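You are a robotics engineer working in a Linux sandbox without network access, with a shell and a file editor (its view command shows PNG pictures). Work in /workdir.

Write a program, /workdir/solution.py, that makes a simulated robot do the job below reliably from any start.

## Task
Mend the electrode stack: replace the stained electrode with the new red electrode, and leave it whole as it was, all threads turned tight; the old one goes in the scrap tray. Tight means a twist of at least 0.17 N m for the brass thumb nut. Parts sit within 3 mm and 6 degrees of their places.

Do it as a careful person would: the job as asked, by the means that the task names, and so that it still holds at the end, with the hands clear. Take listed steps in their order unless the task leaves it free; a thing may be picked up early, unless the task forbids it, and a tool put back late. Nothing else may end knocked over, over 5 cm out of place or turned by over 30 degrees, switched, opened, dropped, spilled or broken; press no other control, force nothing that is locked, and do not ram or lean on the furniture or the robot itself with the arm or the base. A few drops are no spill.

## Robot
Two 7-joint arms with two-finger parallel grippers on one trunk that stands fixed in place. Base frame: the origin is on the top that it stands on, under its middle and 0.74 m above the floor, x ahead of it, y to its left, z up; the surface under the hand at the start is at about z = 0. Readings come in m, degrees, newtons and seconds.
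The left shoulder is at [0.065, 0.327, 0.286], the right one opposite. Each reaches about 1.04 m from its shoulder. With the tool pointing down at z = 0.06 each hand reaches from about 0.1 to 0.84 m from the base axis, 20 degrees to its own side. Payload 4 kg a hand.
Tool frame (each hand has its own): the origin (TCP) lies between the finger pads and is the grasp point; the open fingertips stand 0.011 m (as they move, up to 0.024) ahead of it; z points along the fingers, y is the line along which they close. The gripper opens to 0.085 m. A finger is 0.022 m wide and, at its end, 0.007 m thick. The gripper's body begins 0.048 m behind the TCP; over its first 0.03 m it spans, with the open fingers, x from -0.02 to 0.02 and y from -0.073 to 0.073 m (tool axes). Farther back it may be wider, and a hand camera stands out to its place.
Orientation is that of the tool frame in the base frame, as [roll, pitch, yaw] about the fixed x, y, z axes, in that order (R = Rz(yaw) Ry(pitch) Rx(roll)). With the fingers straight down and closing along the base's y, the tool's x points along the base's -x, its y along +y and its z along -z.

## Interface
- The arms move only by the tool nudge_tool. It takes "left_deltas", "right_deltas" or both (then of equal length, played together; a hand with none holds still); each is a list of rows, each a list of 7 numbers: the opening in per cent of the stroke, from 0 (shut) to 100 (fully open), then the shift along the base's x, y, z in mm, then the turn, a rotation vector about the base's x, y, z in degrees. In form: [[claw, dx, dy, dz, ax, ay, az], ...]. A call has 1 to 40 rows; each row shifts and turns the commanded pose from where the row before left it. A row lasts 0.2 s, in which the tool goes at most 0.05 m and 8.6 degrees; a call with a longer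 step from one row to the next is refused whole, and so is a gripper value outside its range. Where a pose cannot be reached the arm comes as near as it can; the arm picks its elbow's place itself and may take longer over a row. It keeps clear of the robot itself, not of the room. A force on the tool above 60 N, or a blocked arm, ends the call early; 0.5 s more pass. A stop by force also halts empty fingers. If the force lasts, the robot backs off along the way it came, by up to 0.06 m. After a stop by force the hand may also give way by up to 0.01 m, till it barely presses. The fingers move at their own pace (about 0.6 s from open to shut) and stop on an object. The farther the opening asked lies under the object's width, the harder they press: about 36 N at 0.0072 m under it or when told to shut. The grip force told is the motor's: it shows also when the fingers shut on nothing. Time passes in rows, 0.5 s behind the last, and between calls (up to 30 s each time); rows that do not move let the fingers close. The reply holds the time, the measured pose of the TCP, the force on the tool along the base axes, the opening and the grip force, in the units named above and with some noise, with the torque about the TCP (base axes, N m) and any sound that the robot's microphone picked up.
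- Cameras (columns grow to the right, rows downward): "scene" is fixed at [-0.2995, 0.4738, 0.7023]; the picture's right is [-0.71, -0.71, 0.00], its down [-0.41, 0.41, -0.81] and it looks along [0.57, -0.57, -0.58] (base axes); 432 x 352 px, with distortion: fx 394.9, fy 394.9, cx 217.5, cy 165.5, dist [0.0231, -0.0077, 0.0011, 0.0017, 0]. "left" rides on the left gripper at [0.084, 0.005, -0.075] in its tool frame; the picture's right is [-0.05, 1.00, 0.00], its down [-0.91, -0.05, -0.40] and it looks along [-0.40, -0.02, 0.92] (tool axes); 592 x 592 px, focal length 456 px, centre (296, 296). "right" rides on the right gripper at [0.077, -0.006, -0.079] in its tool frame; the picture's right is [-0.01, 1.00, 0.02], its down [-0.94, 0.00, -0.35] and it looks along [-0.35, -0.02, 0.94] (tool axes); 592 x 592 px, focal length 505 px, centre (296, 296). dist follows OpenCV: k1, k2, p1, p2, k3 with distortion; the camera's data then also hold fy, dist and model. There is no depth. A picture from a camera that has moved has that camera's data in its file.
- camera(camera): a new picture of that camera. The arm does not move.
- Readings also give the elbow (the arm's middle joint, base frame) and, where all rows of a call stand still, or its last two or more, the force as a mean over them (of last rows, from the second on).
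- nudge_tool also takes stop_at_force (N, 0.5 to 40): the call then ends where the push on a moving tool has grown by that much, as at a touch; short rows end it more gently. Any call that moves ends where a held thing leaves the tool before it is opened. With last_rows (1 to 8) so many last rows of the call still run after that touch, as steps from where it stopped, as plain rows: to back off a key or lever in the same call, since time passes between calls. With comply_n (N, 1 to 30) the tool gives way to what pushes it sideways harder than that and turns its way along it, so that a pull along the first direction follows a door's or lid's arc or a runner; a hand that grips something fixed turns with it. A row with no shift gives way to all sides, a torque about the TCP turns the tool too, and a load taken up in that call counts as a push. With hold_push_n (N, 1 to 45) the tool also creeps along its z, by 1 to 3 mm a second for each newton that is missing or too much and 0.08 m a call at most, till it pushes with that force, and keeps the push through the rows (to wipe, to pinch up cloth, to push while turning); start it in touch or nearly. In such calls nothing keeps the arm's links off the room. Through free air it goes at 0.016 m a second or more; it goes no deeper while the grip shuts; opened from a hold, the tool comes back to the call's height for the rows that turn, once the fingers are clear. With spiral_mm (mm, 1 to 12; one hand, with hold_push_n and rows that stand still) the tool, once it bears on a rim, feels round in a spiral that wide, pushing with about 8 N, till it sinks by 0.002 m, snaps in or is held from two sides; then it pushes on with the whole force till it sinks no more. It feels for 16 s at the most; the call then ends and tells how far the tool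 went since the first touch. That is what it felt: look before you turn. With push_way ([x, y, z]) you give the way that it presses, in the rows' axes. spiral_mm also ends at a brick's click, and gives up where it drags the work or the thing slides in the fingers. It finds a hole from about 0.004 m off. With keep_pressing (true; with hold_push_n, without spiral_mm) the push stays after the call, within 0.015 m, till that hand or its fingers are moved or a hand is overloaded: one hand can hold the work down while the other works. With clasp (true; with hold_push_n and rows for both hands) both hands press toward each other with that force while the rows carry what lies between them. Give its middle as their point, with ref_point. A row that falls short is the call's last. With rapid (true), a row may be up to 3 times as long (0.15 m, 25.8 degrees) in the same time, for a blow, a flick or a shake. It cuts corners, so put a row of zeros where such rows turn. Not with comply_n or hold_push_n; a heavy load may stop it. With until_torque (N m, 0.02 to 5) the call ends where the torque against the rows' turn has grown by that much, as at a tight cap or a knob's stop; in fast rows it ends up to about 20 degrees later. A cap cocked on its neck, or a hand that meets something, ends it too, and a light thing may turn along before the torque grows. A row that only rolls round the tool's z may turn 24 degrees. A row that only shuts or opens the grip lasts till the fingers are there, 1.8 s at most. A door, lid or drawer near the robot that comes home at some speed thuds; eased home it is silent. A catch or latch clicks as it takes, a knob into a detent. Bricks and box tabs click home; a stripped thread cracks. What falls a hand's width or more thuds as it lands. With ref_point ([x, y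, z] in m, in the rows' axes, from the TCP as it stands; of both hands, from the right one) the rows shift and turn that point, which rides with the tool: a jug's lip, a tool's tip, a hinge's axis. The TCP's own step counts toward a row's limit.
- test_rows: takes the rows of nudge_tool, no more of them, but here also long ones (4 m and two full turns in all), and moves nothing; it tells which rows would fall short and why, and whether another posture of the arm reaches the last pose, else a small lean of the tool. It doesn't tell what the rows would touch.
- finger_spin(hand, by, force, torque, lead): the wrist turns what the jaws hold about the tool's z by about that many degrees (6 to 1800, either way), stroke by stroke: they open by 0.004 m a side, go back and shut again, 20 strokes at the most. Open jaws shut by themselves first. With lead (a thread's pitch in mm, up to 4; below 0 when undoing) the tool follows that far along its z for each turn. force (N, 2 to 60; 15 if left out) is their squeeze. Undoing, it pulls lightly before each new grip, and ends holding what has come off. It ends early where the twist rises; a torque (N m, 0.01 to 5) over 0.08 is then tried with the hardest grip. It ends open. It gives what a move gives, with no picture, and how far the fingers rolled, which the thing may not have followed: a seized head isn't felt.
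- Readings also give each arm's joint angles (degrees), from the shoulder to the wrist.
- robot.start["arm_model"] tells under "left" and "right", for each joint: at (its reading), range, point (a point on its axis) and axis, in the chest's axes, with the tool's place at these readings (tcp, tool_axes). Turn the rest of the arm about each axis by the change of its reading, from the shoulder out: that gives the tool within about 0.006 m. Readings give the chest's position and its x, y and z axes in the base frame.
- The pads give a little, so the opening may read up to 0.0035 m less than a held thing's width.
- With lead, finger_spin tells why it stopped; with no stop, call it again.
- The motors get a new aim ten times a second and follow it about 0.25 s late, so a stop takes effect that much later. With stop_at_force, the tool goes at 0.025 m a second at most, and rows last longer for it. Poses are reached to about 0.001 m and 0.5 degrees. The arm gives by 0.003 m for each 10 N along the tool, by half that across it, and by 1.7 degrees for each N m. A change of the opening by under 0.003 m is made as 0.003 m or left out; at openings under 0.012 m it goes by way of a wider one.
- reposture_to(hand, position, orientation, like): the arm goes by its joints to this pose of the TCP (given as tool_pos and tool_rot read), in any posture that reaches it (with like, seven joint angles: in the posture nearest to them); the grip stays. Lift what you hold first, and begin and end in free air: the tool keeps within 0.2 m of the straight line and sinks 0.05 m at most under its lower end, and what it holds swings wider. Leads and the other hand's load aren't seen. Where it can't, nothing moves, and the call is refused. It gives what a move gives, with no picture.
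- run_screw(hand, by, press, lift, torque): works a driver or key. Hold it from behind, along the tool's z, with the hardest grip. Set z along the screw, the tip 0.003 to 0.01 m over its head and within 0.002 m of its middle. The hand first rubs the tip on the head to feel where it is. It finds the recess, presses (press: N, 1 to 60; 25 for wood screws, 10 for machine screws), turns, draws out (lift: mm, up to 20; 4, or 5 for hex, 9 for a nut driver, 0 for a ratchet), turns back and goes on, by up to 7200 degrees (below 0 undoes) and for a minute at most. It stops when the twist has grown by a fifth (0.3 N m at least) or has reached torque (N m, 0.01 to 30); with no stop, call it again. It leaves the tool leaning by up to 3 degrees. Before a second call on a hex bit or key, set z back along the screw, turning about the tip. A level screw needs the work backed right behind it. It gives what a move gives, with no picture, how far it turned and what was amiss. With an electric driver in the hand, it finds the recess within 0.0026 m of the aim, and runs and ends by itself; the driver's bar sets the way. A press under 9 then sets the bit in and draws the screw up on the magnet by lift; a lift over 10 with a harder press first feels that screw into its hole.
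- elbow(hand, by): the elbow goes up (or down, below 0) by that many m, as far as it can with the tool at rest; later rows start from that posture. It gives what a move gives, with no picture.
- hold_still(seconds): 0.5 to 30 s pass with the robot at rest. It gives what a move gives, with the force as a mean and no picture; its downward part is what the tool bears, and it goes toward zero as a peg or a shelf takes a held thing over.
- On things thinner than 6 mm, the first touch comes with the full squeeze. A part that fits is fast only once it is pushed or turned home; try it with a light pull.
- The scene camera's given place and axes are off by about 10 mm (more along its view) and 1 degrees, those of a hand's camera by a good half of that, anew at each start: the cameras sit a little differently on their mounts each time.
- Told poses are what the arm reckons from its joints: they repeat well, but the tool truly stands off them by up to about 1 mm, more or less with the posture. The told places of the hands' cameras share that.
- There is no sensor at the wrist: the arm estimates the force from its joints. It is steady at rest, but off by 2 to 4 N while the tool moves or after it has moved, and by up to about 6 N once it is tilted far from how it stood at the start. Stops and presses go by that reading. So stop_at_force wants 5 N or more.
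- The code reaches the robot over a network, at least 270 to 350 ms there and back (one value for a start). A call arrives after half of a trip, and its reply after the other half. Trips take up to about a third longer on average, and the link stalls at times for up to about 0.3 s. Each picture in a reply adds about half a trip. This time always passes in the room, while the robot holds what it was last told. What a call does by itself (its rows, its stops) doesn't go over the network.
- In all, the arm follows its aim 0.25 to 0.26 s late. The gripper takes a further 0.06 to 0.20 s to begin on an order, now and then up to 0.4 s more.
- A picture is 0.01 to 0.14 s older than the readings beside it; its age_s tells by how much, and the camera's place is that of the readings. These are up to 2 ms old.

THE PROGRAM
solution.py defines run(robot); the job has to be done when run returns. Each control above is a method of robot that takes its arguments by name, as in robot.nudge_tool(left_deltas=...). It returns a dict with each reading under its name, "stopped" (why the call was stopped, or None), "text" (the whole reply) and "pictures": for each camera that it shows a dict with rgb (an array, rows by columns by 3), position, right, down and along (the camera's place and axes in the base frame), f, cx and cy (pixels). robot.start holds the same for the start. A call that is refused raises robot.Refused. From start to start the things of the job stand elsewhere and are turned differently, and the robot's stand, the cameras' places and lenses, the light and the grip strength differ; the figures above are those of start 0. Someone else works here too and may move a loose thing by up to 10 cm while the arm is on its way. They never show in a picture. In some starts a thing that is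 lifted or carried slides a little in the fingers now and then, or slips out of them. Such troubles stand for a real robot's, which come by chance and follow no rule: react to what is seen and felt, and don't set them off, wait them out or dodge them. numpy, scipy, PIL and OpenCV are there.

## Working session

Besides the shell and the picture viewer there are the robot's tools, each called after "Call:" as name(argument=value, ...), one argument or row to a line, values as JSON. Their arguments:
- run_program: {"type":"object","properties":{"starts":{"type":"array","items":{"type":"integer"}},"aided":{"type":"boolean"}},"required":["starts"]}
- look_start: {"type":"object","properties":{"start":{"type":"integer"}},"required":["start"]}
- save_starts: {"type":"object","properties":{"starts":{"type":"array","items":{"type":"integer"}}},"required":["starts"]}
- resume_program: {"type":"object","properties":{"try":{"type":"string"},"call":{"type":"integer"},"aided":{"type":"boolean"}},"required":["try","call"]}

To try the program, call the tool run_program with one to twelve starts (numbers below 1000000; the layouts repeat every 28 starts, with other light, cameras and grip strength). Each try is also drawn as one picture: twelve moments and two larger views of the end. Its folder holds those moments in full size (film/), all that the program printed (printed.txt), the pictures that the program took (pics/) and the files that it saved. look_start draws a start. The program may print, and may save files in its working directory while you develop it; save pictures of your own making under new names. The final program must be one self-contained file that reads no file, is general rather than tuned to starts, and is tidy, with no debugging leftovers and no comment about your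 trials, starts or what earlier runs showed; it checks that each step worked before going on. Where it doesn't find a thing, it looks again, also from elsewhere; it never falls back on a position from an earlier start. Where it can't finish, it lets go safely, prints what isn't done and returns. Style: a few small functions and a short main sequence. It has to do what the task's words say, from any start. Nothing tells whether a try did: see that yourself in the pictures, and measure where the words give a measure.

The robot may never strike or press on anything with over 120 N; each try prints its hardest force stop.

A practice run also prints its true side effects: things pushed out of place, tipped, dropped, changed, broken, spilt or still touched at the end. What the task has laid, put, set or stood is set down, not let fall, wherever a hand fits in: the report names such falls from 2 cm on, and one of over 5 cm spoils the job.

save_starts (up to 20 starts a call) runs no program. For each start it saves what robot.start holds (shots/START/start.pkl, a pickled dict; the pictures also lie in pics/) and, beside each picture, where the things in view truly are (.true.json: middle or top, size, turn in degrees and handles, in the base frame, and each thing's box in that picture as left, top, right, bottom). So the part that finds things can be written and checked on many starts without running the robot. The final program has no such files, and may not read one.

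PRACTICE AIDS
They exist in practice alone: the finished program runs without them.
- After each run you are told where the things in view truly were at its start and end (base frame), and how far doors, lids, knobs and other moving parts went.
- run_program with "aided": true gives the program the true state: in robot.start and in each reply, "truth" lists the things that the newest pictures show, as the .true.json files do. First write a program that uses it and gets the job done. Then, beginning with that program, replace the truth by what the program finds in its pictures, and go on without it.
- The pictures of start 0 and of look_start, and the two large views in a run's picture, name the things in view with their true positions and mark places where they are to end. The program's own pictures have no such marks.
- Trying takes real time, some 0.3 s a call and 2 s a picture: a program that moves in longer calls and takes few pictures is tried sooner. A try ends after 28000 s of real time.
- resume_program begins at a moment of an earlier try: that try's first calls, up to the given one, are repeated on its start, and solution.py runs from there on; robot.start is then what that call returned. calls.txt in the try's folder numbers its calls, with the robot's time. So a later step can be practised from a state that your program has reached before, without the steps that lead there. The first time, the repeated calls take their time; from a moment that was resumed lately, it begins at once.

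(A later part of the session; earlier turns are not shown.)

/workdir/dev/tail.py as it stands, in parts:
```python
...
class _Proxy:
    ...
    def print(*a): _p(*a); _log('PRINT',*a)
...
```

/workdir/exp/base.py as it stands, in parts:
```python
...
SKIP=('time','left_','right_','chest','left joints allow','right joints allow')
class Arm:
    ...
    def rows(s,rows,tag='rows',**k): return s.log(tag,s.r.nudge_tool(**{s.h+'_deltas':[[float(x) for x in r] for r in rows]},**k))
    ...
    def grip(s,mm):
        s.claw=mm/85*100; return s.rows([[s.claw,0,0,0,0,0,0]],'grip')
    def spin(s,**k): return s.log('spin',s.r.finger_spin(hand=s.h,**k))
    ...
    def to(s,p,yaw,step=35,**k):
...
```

Call:
resume_program(
  try="runs/018_start1",
  call=424,
  aided=true,
)

```text
start 1: the program ran to its end; ended at 1549 s after 86 calls; force stops 0; side effects: the hand isn't clear of ion li; picture: runs/023_start1/film.png
truly, at the start (base frame, m): white electrode middle [0.265, -0.195, 0.016], turned -92.0 degrees; green electrode middle [0.265, -0.195, 0.032], turned -92.0 degrees; red electrode middle [0.248, 0.021, 0.002], turned 15.0 degrees; yellow electrode middle [0.265, -0.195, 0.061], turned -92.0 degrees; purple electrode middle [0.265, -0.195, 0.076], turned -92.0 degrees; blue electrode middle [0.265, -0.195, 0.091], turned -92.0 degrees; clamp bar middle [0.265, -0.195, 0.104], turned -92.0 degrees; brass thumb nut middle [0.264, -0.23, 0.118], turned -43.0 degrees; stained electrode middle [0.265, -0.195, 0.047], turned -92.0 degrees; scrap tray inside top [0.255, -0.401, -0.002], turned -120.0 degrees; leaflet middle [0.507, -0.223, 0.127], turned -102.0 degrees; spares case middle [0.485, -0.685, 0.02], turned -99.0 degrees; scrap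 tray middle [0.255, -0.401, 0.006], turned -120.0 degrees
truly, at the end (base frame, m): white electrode middle [0.265, -0.195, 0.015], turned -92.0 degrees; green electrode middle [0.265, -0.195, 0.031], turned -92.0 degrees; red electrode middle [0.265, -0.194, 0.046], turned 88.0 degrees; yellow electrode middle [0.265, -0.195, 0.061], turned -92.0 degrees; purple electrode middle [0.265, -0.194, 0.076], turned -92.0 degrees; blue electrode middle [0.266, -0.195, 0.091], turned -92.0 degrees; clamp bar middle [0.266, -0.195, 0.104], turned -92.0 degrees; brass thumb nut middle [0.267, -0.159, 0.117], turned -121.0 degrees; brass thumb nut middle [0.264, -0.23, 0.117], turned -77.0 degrees; stained electrode middle [0.256, -0.403, 0.005], turned -121.0 degrees; scrap tray inside top [0.256, -0.4, -0.002], turned -120.0 degrees; leaflet middle [0.507, -0.223, 0.127], turned -102.0 degrees; scrap tray middle [0.256, -0.4, 0.006], turned -120.0 degrees
start 1442.1 yaw -34.1 Tz -0.05 w 0.0315 0.1 [-111.0, -77.0] the twist at the wrist rose to the torque asked for
  still 1444.5 yaw -34.1 Tz -0.06 w 0.0315 0.0 [-111.0, -77.0] 
shut 1446.3 yaw -34.1 Tz 0.23 w 0.0207 73.2 [-111.0, -77.0] 
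turn 5 x 1 1448.7 yaw -38.5 Tz 0.43 w 0.0207 73.4 [-113.0, -77.0] 
open 1450.6 yaw -39.3 Tz -0.04 w 0.0336 0.1 [-113.0, -77.0] 
  still 1453.0 yaw -39.3 Tz -0.06 w 0.0336 0.0 [-113.0, -77.0] 
shut 1455.0 yaw -39.3 Tz -0.03 w 0.0207 73.8 [-113.0, -77.0] 
turn 10 x 1 1458.4 yaw -48.4 Tz 0.22 w 0.0207 73.4 [-122.0, -77.0] 
  still 1460.7 yaw -48.8 Tz 0.15 w 0.0207 73.6 [-122.0, -77.0] 
  still 1465.0 yaw -48.8 Tz -0.06 w 0.0207 73.8 [-122.0, -77.0] 
open 1467.0 yaw -49.3 Tz -0.06 w 0.0336 0.2 [-122.0, -77.0] 
  still 1469.3 yaw -49.3 Tz -0.05 w 0.0336 0.0 [-122.0, -77.0] 
shut 1471.2 yaw -49.3 Tz -0.01 w 0.0207 73.4 [-122.0, -77.0] 
turn 10 x 3 1474.6 yaw -78.2 Tz 0.56 w 0.0207 73.4 [-122.0, -77.0] 
open 1477.4 yaw -78.4 Tz 0.03 w 0.0336 0.0 [-122.0, -77.0] 
  still 1479.7 yaw -78.4 Tz 0.04 w 0.0336 0.1 [-122.0, -77.0] 
shut 1481.4 yaw -78.4 Tz 0.04 w 0.0207 73.4 [-122.0, -77.0] 
turn 3 x 15 1483.5 yaw -123.4 Tz 0.25 w 0.0217 73.8 [-122.0, -77.0] 
open 1485.2 yaw -124.2 Tz -0.06 w 0.034 0.0 [-122.0, -77.0] 
  still 1487.5 yaw -124.2 Tz -0.06 w 0.034 0.0 [-122.0, -77.0] 
back 1491.4 yaw -120.6 Tz -0.17 w 0.0217 73.0 [-118.0, -77.0] 
back 1493.5 yaw -116.6 Tz -0.26 w 0.0217 73.7 [-115.0, -77.0] 
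back 1495.6 yaw -112.6 Tz -0.45 w 0.0217 73.7 [-112.0, -77.0] 
back 1497.8 yaw -108.7 Tz -0.15 w 0.0217 73.1 [-109.0, -77.0] 
back 1499.9 yaw -104.6 Tz -0.39 w 0.0217 74.4 [-106.0, -77.0] 
back 1503.0 yaw -100.1 Tz -0.05 w 0.0217 73.9 [-103.0, -77.0] 
open 1505.7 yaw -100.0 Tz -0.11 w 0.034 0.0 [-103.0, -77.0] 
fwd 0.38 1510.7 yaw -105.2 Tz -0.15 w 0.034 0.0 [-107.0, -77.0] 
fwd 0.42 1516.1 yaw -110.4 Tz -0.16 w 0.034 0.0 [-109.0, -77.0] 
fwd -0.07 1522.5 yaw -115.2 Tz -0.24 w 0.034 0.1 [-110.0, -77.0] 
fwd 0.16 1527.3 yaw -120.0 Tz -0.14 w 0.0336 0.1 [-110.0, -77.0] 
fwd 0.35 1532.3 yaw -125.4 Tz -0.17 w 0.0336 0.1 [-111.0, -77.0] 
fwd 0.51 1537.6 yaw -130.3 Tz -0.23 w 0.0336 0.1 [-114.0, -77.0] 
fwd 0.49 1542.8 yaw -135.3 Tz -0.2 w 0.0336 0.0 [-118.0, -77.0] 
fwd 0.54 1547.9 yaw -140.1 Tz -0.08 w 0.0336 0.1 [-121.0, -77.0]
```

```bash
cd /workdir && cat exp/base.py > solution.py; cat >> solution.py <<'E'
def nut(a):
    return [t['yaw'] for t in a.r.camera(camera='right')['truth'] if 'nut' in t['name'] and t['centre'][1]<-0.2]
def run(robot):
    a=Arm(robot,'right'); a.claw=45
    a.log=lambda tag,r: (setattr(a,'last',r),r)[1]
    def st(tag):
        r=a.last; print(tag,'yaw',r['right_tool_rot'][2],nut(a),r.get('fingers rolled'),r.get('strokes'),(r['stopped'] or '')[:80])
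    P=np.array([0.2642,-0.2302,0.1382])
    a.rows([[45,0,0,15,0,0,0]]*2); a.to(P+[0,0,.03],-92); a.to(P+[0,0,.02],-92); a.to(P,-92,4)
    def curve(n):
        out=[]
        for k in range(n):
            a.grip(0); a.rows([[0,0,0,0,0,0,-1]]*4); t=a.last['right_torque'][2]; a.grip(34); out.append('%s %.2f'%(nut(a),t-a.last['right_torque'][2]))
        print('curve',*out)
    st('start'); curve(5)
    for rep in range(7):
        a.grip(0); a.rows([[0,0,0,0,0,0,4]]*(14+2*rep)); a.grip(36); a.to(P,-92); st('loosened')
        for k in range(2):
            a.spin(by=720,lead=1,torque=0.35 if rep<4 else 0.28); st('  spin'); a.grip(36); a.to(P,-92)
    a.grip(0); a.rows([[0,0,0,0,0,0,4]]*14); a.grip(36); curve(12)
E
cp solution.py exp/twist2.py
```

```text
(no output)
```

Call:
resume_program(
  try="runs/018_start1",
  call=424,
  aided=true,
)

```text
start 1: the program ran to its end; ended at 1870 s after 167 calls; force stops 0; side effects: the hand isn't clear of ion li; picture: runs/024_start1/film.png
truly, at the start (base frame, m): white electrode middle [0.265, -0.195, 0.016], turned -92.0 degrees; green electrode middle [0.265, -0.195, 0.032], turned -92.0 degrees; red electrode middle [0.248, 0.021, 0.002], turned 15.0 degrees; yellow electrode middle [0.265, -0.195, 0.061], turned -92.0 degrees; purple electrode middle [0.265, -0.195, 0.076], turned -92.0 degrees; blue electrode middle [0.265, -0.195, 0.091], turned -92.0 degrees; clamp bar middle [0.265, -0.195, 0.104], turned -92.0 degrees; brass thumb nut middle [0.264, -0.23, 0.118], turned -43.0 degrees; stained electrode middle [0.265, -0.195, 0.047], turned -92.0 degrees; scrap tray inside top [0.255, -0.401, -0.002], turned -120.0 degrees; leaflet middle [0.507, -0.223, 0.127], turned -102.0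 degrees; spares case middle [0.485, -0.685, 0.02], turned -99.0 degrees; scrap tray middle [0.255, -0.401, 0.006], turned -120.0 degrees
truly, at the end (base frame, m): white electrode middle [0.265, -0.195, 0.015], turned -92.0 degrees; green electrode middle [0.265, -0.195, 0.031], turned -92.0 degrees; red electrode middle [0.265, -0.194, 0.046], turned 88.0 degrees; yellow electrode middle [0.265, -0.195, 0.061], turned -92.0 degrees; purple electrode middle [0.265, -0.194, 0.076], turned -92.0 degrees; blue electrode middle [0.266, -0.195, 0.091], turned -92.0 degrees; clamp bar middle [0.266, -0.195, 0.104], turned -92.0 degrees; brass thumb nut middle [0.267, -0.159, 0.117], turned -111.0 degrees; brass thumb nut middle [0.264, -0.23, 0.117], turned -67.0 degrees; stained electrode middle [0.256, -0.403, 0.005], turned -121.0 degrees; scrap tray inside top [0.256, -0.4, -0.002], turned -120.0 degrees; scrap tray middle [0.256, -0.4, 0.006], turned -120.0 degrees; leaflet middle [0.507, -0.223, 0.127], turned -102.0 degrees
start yaw 87.9 [-77.0] None None 
curve [-80.0] 0.48 [-83.0] 0.23 [-86.0] 0.41 [-90.0] 0.24 [-93.0] 0.27
loosened yaw 87.5 [-42.0] None None 
  spin yaw 98.6 [-90.0] 36.0 2 the twist at the wrist rose to the torque asked for
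  spin yaw 76.7 [-88.0] 1.0 2 the twist at the wrist rose to the torque asked for
loosened yaw 88.1 [-25.0] None None 
  spin yaw 46.0 [-60.0] 42.0 2 the twist at the wrist rose to the torque asked for
  spin yaw 50.6 [-84.0] 26.0 2 the twist at the wrist rose to the torque asked for
loosened yaw 88.2 [-12.0] None None 
  spin yaw 4.3 [-100.0] 72.0 3 the twist at the wrist rose to the torque asked for
  spin yaw 80.8 [-114.0] 1.0 2 the twist at the wrist rose to the torque asked for
loosened yaw 87.9 [-34.0] None None 
  spin yaw 73.6 [-50.0] 2.0 2 the twist at the wrist rose to the torque asked for
  spin yaw 80.0 [-56.0] 1.0 2 the twist at the wrist rose to the torque asked for
loosened yaw 87.8 [32.0] None None 
  spin yaw -10.6 [-56.0] 72.0 3 the twist at the wrist rose to the torque asked for
  spin yaw 85.5 [-51.0] 1.0 2 the twist at the wrist rose to the torque asked for
loosened yaw 88.0 [45.0] None None 
  spin yaw -23.8 [-67.0] 111.0 3 the twist at the wrist rose to the torque asked for
  spin yaw 87.5 [-75.0] 1.0 2 the twist at the wrist rose to the torque asked for
loosened yaw 88.1 [27.0] None None 
  spin yaw 23.4 [-38.0] 61.0 3 the twist at the wrist rose to the torque asked for
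  spin yaw 102.0 [-83.0] 37.0 2 the twist at the wrist rose to the torque asked for
curve [-28.0] 0.26 [-31.0] 0.10 [-35.0] -0.08 [-38.0] 0.31 [-42.0] 0.31 [-45.0] 0.24 [-49.0] 0.35 [-53.0] 0.18 [-56.0] 0.19 [-60.0] 0.43 [-63.0] 0.14 [-67.0] 0.12
```

```bash
cd /workdir && cat exp/base.py > solution.py; cat >> solution.py <<'E'
def nut(a):
    return [(t['yaw'],t['foot_top_z'][0]) for t in a.r.camera(camera='right')['truth'] if 'nut' in t['name'] and t['centre'][1]<-0.2]
def run(robot):
    a=Arm(robot,'right'); a.claw=45
    a.log=lambda tag,r: (setattr(a,'last',r),r)[1]
    def st(tag):
        r=a.last; print(tag,'yaw',r['right_tool_rot'][2],'Tz',r['right_torque'][2],nut(a),(r['stopped'] or '')[:18])
    P=np.array([0.2642,-0.2302,0.1382])
    a.rows([[45,0,0,15,0,0,0]]*2); a.to(P+[0,0,.03],-92); a.to(P+[0,0,.02],-92)
    out=[]
    for th in (0.05,0.1,0.15):
        for sp in (2,8):
            r=a.rows([[45,0,0,0,0,0,-sp]]*(80//sp),until_torque=th); out.append('%s/%s:%s %s'%(th,sp,(r['stopped'] or '-')[11:18],r['right_torque'][2])); a.to(P+[0,0,.02],-92)
    print('free air',out)
    a.to(P,-92,4)
    a.grip(0); a.rows([[0,0,0,0,0,0,6]]*15); a.grip(36); a.to(P,-152); a.grip(0); a.rows([[0,0,0,0,0,0,6]]*20); st('loose')
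    for th in (0.08,0.12,0.17,0.22,0.28,0.35,0.17,0.45,0.17):
        r=a.rows([[0,0,0,0,0,0,-6]]*40,until_torque=th); st('th %.2f'%th)
        a.to(a.p,-32)
E
cp solution.py exp/twist3.py
```

```text
(no output)
```

Call:
resume_program(
  try="runs/018_start1",
  call=424,
  aided=true,
)

```text
start 1: the program ran to its end; ended at 1597 s after 50 calls; force stops 0; side effects: ion nut1 is still touched; ion nut1 was turned back after it was tightened; picture: runs/025_start1/film.png
truly, at the start (base frame, m): white electrode middle [0.265, -0.195, 0.016], turned -92.0 degrees; green electrode middle [0.265, -0.195, 0.032], turned -92.0 degrees; red electrode middle [0.248, 0.021, 0.002], turned 15.0 degrees; yellow electrode middle [0.265, -0.195, 0.061], turned -92.0 degrees; purple electrode middle [0.265, -0.195, 0.076], turned -92.0 degrees; blue electrode middle [0.265, -0.195, 0.091], turned -92.0 degrees; clamp bar middle [0.265, -0.195, 0.104], turned -92.0 degrees; brass thumb nut middle [0.264, -0.23, 0.118], turned -43.0 degrees; stained electrode middle [0.265, -0.195, 0.047], turned -92.0 degrees; scrap tray inside top [0.255, -0.401, -0.002], turned -120.0 degrees; leaflet middle [0.507, -0.223, 0.127], turned -102.0 degrees; spares case middle [0.485, -0.685, 0.02], turned -99.0 degrees; scrap tray middle [0.255, -0.401, 0.006], turned -120.0 degrees
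truly, at the end (base frame, m): white electrode middle [0.265, -0.195, 0.015], turned -92.0 degrees; green electrode middle [0.265, -0.195, 0.031], turned -92.0 degrees; red electrode middle [0.265, -0.194, 0.046], turned 88.0 degrees; yellow electrode middle [0.265, -0.195, 0.061], turned -92.0 degrees; purple electrode middle [0.265, -0.194, 0.076], turned -92.0 degrees; blue electrode middle [0.266, -0.195, 0.091], turned -92.0 degrees; clamp bar middle [0.266, -0.195, 0.104], turned -92.0 degrees; brass thumb nut middle [0.267, -0.159, 0.117], turned -111.0 degrees; brass thumb nut middle [0.264, -0.23, 0.117], turned 133.0 degrees; stained electrode middle [0.256, -0.403, 0.005], turned -121.0 degrees; scrap tray inside top [0.256, -0.4, -0.002], turned -120.0 degrees; scrap tray middle [0.256, -0.4, 0.006], turned -120.0 degrees; leaflet middle [0.507, -0.223, 0.127], turned -102.0 degrees
free air ['0.05/2:row 7 ( -0.11', '0.05/8:row 3 ( -0.13', '0.1/2:row 9 ( -0.06', '0.1/8: -0.06', '0.15/2: 0.05', '0.15/8: -0.08']
loose yaw 148.0 Tz -0.18 [(132.0, 0.11)] 
th 0.08 yaw 140.7 Tz -0.06 [(125.0, 0.11)] stopped in row 3 (
th 0.12 yaw 58.7 Tz -0.05 [(43.0, 0.11)] stopped in row 16 
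th 0.17 yaw 47.3 Tz -0.03 [(32.0, 0.11)] stopped in row 18 
th 0.22 yaw 8.3 Tz -0.12 [(-6.0, 0.11)] stopped in row 25 
th 0.28 yaw 40.0 Tz 0.15 [(25.0, 0.11)] stopped in row 19 
th 0.35 yaw -57.6 Tz -0.13 [(-71.0, 0.11)] stopped in row 36 
th 0.17 yaw 24.3 Tz -0.11 [(10.0, 0.11)] stopped in row 22 
th 0.45 yaw -58.5 Tz -0.43 [(-72.0, 0.11)] stopped in row 36 
th 0.17 yaw 125.8 Tz -0.05 [(111.0, 0.11)] stopped in row 5 (
```

```bash
cd /workdir && cat exp/base.py > solution.py; cat >> solution.py <<'E'
BACK=50
def nut(a):
    return [(t['yaw'],t['foot_top_z'][0]) for t in a.r.camera(camera='right')['truth'] if 'nut' in t['name'] and t['centre'][1]<-0.2]
def run(robot):
    a=Arm(robot,'right'); a.claw=45
    a.log=lambda tag,r: (setattr(a,'last',r),r)[1]
    P=np.array([0.2642,-0.2302,0.1382])
    a.rows([[45,0,0,15,0,0,0]]*2); a.to(P+[0,0,.03],-120); a.to(P+[0,0,.02],-120)
    a.to(P,-120,4)
    a.grip(0); a.rows([[0,0,0,0,0,0,BACK/20]]*20); a.grip(36); print(nut(a)); a.rows([[45,0,0,25,0,0,0]]*6); a.to(a.p+[0.1,-0.3,0],-120)
E
cp solution.py exp/twist4.py
```

```text
(no output)
```

Call:
resume_program(
  try="runs/018_start1",
  call=424,
  aided=true,
)

```text
start 1: the program ran to its end; ended at 1464 s after 10 calls; force stops 0; side effects: none; picture: runs/026_start1/film.png
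truly, at the start (base frame, m): white electrode middle [0.265, -0.195, 0.016], turned -92.0 degrees; green electrode middle [0.265, -0.195, 0.032], turned -92.0 degrees; red electrode middle [0.248, 0.021, 0.002], turned 15.0 degrees; yellow electrode middle [0.265, -0.195, 0.061], turned -92.0 degrees; purple electrode middle [0.265, -0.195, 0.076], turned -92.0 degrees; blue electrode middle [0.265, -0.195, 0.091], turned -92.0 degrees; clamp bar middle [0.265, -0.195, 0.104], turned -92.0 degrees; brass thumb nut middle [0.264, -0.23, 0.118], turned -43.0 degrees; stained electrode middle [0.265, -0.195, 0.047], turned -92.0 degrees; scrap tray inside top [0.255, -0.401, -0.002], turned -120.0 degrees; leaflet middle [0.507, -0.223, 0.127], turned -102.0 degrees; spares case middle [0.485, -0.685, 0.02], turned -99.0 degrees; scrap tray middle [0.255, -0.401, 0.006], turned -120.0 degrees
truly, at the end (base frame, m): white electrode middle [0.265, -0.195, 0.015], turned -92.0 degrees; green electrode middle [0.265, -0.195, 0.031], turned -92.0 degrees; red electrode middle [0.265, -0.194, 0.046], turned 88.0 degrees; yellow electrode middle [0.265, -0.195, 0.061], turned -92.0 degrees; purple electrode middle [0.266, -0.194, 0.076], turned -92.0 degrees; blue electrode middle [0.266, -0.195, 0.091], turned -92.0 degrees; clamp bar middle [0.266, -0.195, 0.104], turned -92.0 degrees; brass thumb nut middle [0.264, -0.23, 0.117], turned -27.0 degrees; stained electrode middle [0.256, -0.403, 0.005], turned -121.0 degrees; scrap tray inside top [0.256, -0.4, -0.002], turned -120.0 degrees; spares case middle [0.485, -0.685, 0.02], turned -99.0 degrees; scrap tray middle [0.256, -0.4, 0.006], turned -120.0 degrees; leaflet middle [0.507, -0.223, 0.127], turned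 -102.0 degrees
[(-27.0, 0.11)]
```

```bash
cd /workdir && sed -i 's/^BACK=50/BACK=85/' solution.py
```

```text
(no output)
```

Call:
resume_program(
  try="runs/018_start1",
  call=424,
  aided=true,
)

```text
start 1: the program ran to its end; ended at 1464 s after 10 calls; force stops 0; side effects: none; picture: runs/027_start1/film.png
truly, at the start (base frame, m): white electrode middle [0.265, -0.195, 0.016], turned -92.0 degrees; green electrode middle [0.265, -0.195, 0.032], turned -92.0 degrees; red electrode middle [0.248, 0.021, 0.002], turned 15.0 degrees; yellow electrode middle [0.265, -0.195, 0.061], turned -92.0 degrees; purple electrode middle [0.265, -0.195, 0.076], turned -92.0 degrees; blue electrode middle [0.265, -0.195, 0.091], turned -92.0 degrees; clamp bar middle [0.265, -0.195, 0.104], turned -92.0 degrees; brass thumb nut middle [0.264, -0.23, 0.118], turned -43.0 degrees; stained electrode middle [0.265, -0.195, 0.047], turned -92.0 degrees; scrap tray inside top [0.255, -0.401, -0.002], turned -120.0 degrees; leaflet middle [0.507, -0.223, 0.127], turned -102.0 degrees; spares case middle [0.485, -0.685, 0.02], turned -99.0 degrees; scrap tray middle [0.255, -0.401, 0.006], turned -120.0 degrees
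truly, at the end (base frame, m): white electrode middle [0.265, -0.195, 0.015], turned -92.0 degrees; green electrode middle [0.265, -0.195, 0.031], turned -92.0 degrees; red electrode middle [0.266, -0.194, 0.046], turned 88.0 degrees; yellow electrode middle [0.265, -0.195, 0.061], turned -92.0 degrees; purple electrode middle [0.266, -0.194, 0.076], turned -92.0 degrees; blue electrode middle [0.266, -0.195, 0.091], turned -92.0 degrees; clamp bar middle [0.266, -0.195, 0.104], turned -92.0 degrees; brass thumb nut middle [0.264, -0.23, 0.117], turned 8.0 degrees; stained electrode middle [0.256, -0.403, 0.005], turned -121.0 degrees; scrap tray inside top [0.256, -0.4, -0.002], turned -120.0 degrees; spares case middle [0.485, -0.685, 0.02], turned -99.0 degrees; scrap tray middle [0.256, -0.4, 0.006], turned -120.0 degrees; leaflet middle [0.507, -0.223, 0.127], turned -102.0 degrees
[(8.0, 0.11)]
```

```bash
cd /workdir && sed -i 's/^BACK=85/BACK=125/' solution.py
```

```text
(no output)
```

Call:
resume_program(
  try="runs/018_start1",
  call=424,
  aided=true,
)

```text
start 1: the program ran to its end; ended at 1465 s after 10 calls; force stops 0; side effects: none; picture: runs/028_start1/film.png
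truly, at the start (base frame, m): white electrode middle [0.265, -0.195, 0.016], turned -92.0 degrees; green electrode middle [0.265, -0.195, 0.032], turned -92.0 degrees; red electrode middle [0.248, 0.021, 0.002], turned 15.0 degrees; yellow electrode middle [0.265, -0.195, 0.061], turned -92.0 degrees; purple electrode middle [0.265, -0.195, 0.076], turned -92.0 degrees; blue electrode middle [0.265, -0.195, 0.091], turned -92.0 degrees; clamp bar middle [0.265, -0.195, 0.104], turned -92.0 degrees; brass thumb nut middle [0.264, -0.23, 0.118], turned -43.0 degrees; stained electrode middle [0.265, -0.195, 0.047], turned -92.0 degrees; scrap tray inside top [0.255, -0.401, -0.002], turned -120.0 degrees; leaflet middle [0.507, -0.223, 0.127], turned -102.0 degrees; spares case middle [0.485, -0.685, 0.02], turned -99.0 degrees; scrap tray middle [0.255, -0.401, 0.006], turned -120.0 degrees
truly, at the end (base frame, m): white electrode middle [0.265, -0.195, 0.015], turned -92.0 degrees; green electrode middle [0.265, -0.195, 0.031], turned -92.0 degrees; red electrode middle [0.266, -0.194, 0.046], turned 88.0 degrees; yellow electrode middle [0.265, -0.195, 0.061], turned -92.0 degrees; purple electrode middle [0.266, -0.194, 0.076], turned -92.0 degrees; blue electrode middle [0.266, -0.195, 0.091], turned -92.0 degrees; clamp bar middle [0.266, -0.195, 0.104], turned -92.0 degrees; brass thumb nut middle [0.264, -0.23, 0.117], turned 48.0 degrees; stained electrode middle [0.256, -0.403, 0.005], turned -121.0 degrees; scrap tray inside top [0.256, -0.4, -0.002], turned -120.0 degrees; spares case middle [0.485, -0.685, 0.02], turned -99.0 degrees; scrap tray middle [0.256, -0.4, 0.006], turned -120.0 degrees; leaflet middle [0.507, -0.223, 0.127], turned -102.0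 degrees
[(48.0, 0.11)]
```

```bash
cd /workdir && cat exp/base.py > solution.py; cat >> solution.py <<'E'
def nut(a):
    return [(t['yaw'],t['foot_top_z'][0]) for t in a.r.camera(camera='right')['truth'] if 'nut' in t['name']]
def run(robot):
    a=Arm(robot,'right'); a.claw=45
    a.log=lambda tag,r: (setattr(a,'last',r),r)[1]
    print(nut(a))
    for t in (0.45,0.55,0.65,0.8,1.0,1.5):
        r=a.spin(by=200,lead=1,torque=t); print(t,nut(a),[l for l in r['text'].split('\n') if not l.startswith(SKIP)])
        if 'crack' in r['text']: break
    a.rows([[45,0,0,25,0,0,0]]*6)
E
```

```text
(no output)
```

Call:
resume_program(
  try="runs/018_start8",
  call=446,
  aided=true,
)

```text
start 8: the program ran to its end; ended at 1766 s after 14 calls; force stops 0; side effects: none; picture: runs/029_start8/film.png
truly, at the start (base frame, m): white electrode middle [0.27, 0.033, 0.023], turned -75.0 degrees; green electrode middle [0.27, 0.033, 0.041], turned -75.0 degrees; red electrode middle [0.227, 0.187, 0.007], turned 92.0 degrees; yellow electrode middle [0.27, 0.033, 0.076], turned -75.0 degrees; purple electrode middle [0.27, 0.033, 0.093], turned -75.0 degrees; blue electrode middle [0.27, 0.033, 0.11], turned -75.0 degrees; clamp bar middle [0.27, 0.033, 0.125], turned -75.0 degrees; brass thumb nut middle [0.26, 0.073, 0.14], turned -75.0 degrees; brass thumb nut middle [0.28, -0.007, 0.14], turned -75.0 degrees; stained electrode middle [0.27, 0.033, 0.059], turned -75.0 degrees; leaflet middle [0.504, 0.055, 0.131], turned -57.0 degrees; scrap tray middle [0.211, -0.21, 0.012], turned -72.0 degrees
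truly, at the end (base frame, m): white electrode middle [0.27, 0.033, 0.023], turned -75.0 degrees; green electrode middle [0.27, 0.033, 0.041], turned -75.0 degrees; red electrode middle [0.27, 0.034, 0.059], turned 104.0 degrees; yellow electrode middle [0.271, 0.033, 0.076], turned -75.0 degrees; purple electrode middle [0.27, 0.033, 0.093], turned -76.0 degrees; blue electrode middle [0.27, 0.033, 0.11], turned -76.0 degrees; clamp bar middle [0.27, 0.033, 0.125], turned -76.0 degrees; brass thumb nut middle [0.26, 0.073, 0.14], turned 87.0 degrees; brass thumb nut middle [0.28, -0.007, 0.14], turned 24.0 degrees; stained electrode middle [0.214, -0.207, 0.011], turned -70.0 degrees; scrap tray inside top [0.211, -0.21, 0.003], turned -72.0 degrees; leaflet middle [0.504, 0.055, 0.131], turned -57.0 degrees; scrap tray middle [0.211, -0.21, 0.012], turned -72.0 degrees
[(86.0, 0.132), (24.0, 0.132)]
0.45 [(86.0, 0.132), (24.0, 0.132)] ['fingers rolled: 1.0', 'strokes: 2', 'stopped: the twist at the wrist rose to the torque asked for']
0.55 [(86.0, 0.132), (24.0, 0.132)] ['fingers rolled: 200.0', 'strokes: 3']
0.65 [(87.0, 0.132), (24.0, 0.132)] ['fingers rolled: 200.0', 'strokes: 4']
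0.8 [(87.0, 0.132), (24.0, 0.132)] ['fingers rolled: 200.0', 'strokes: 2']
1.0 [(87.0, 0.132), (24.0, 0.132)] ['fingers rolled: 200.0', 'strokes: 2']
1.5 [(87.0, 0.132), (24.0, 0.132)] ['fingers rolled: 200.0', 'strokes: 3']
```

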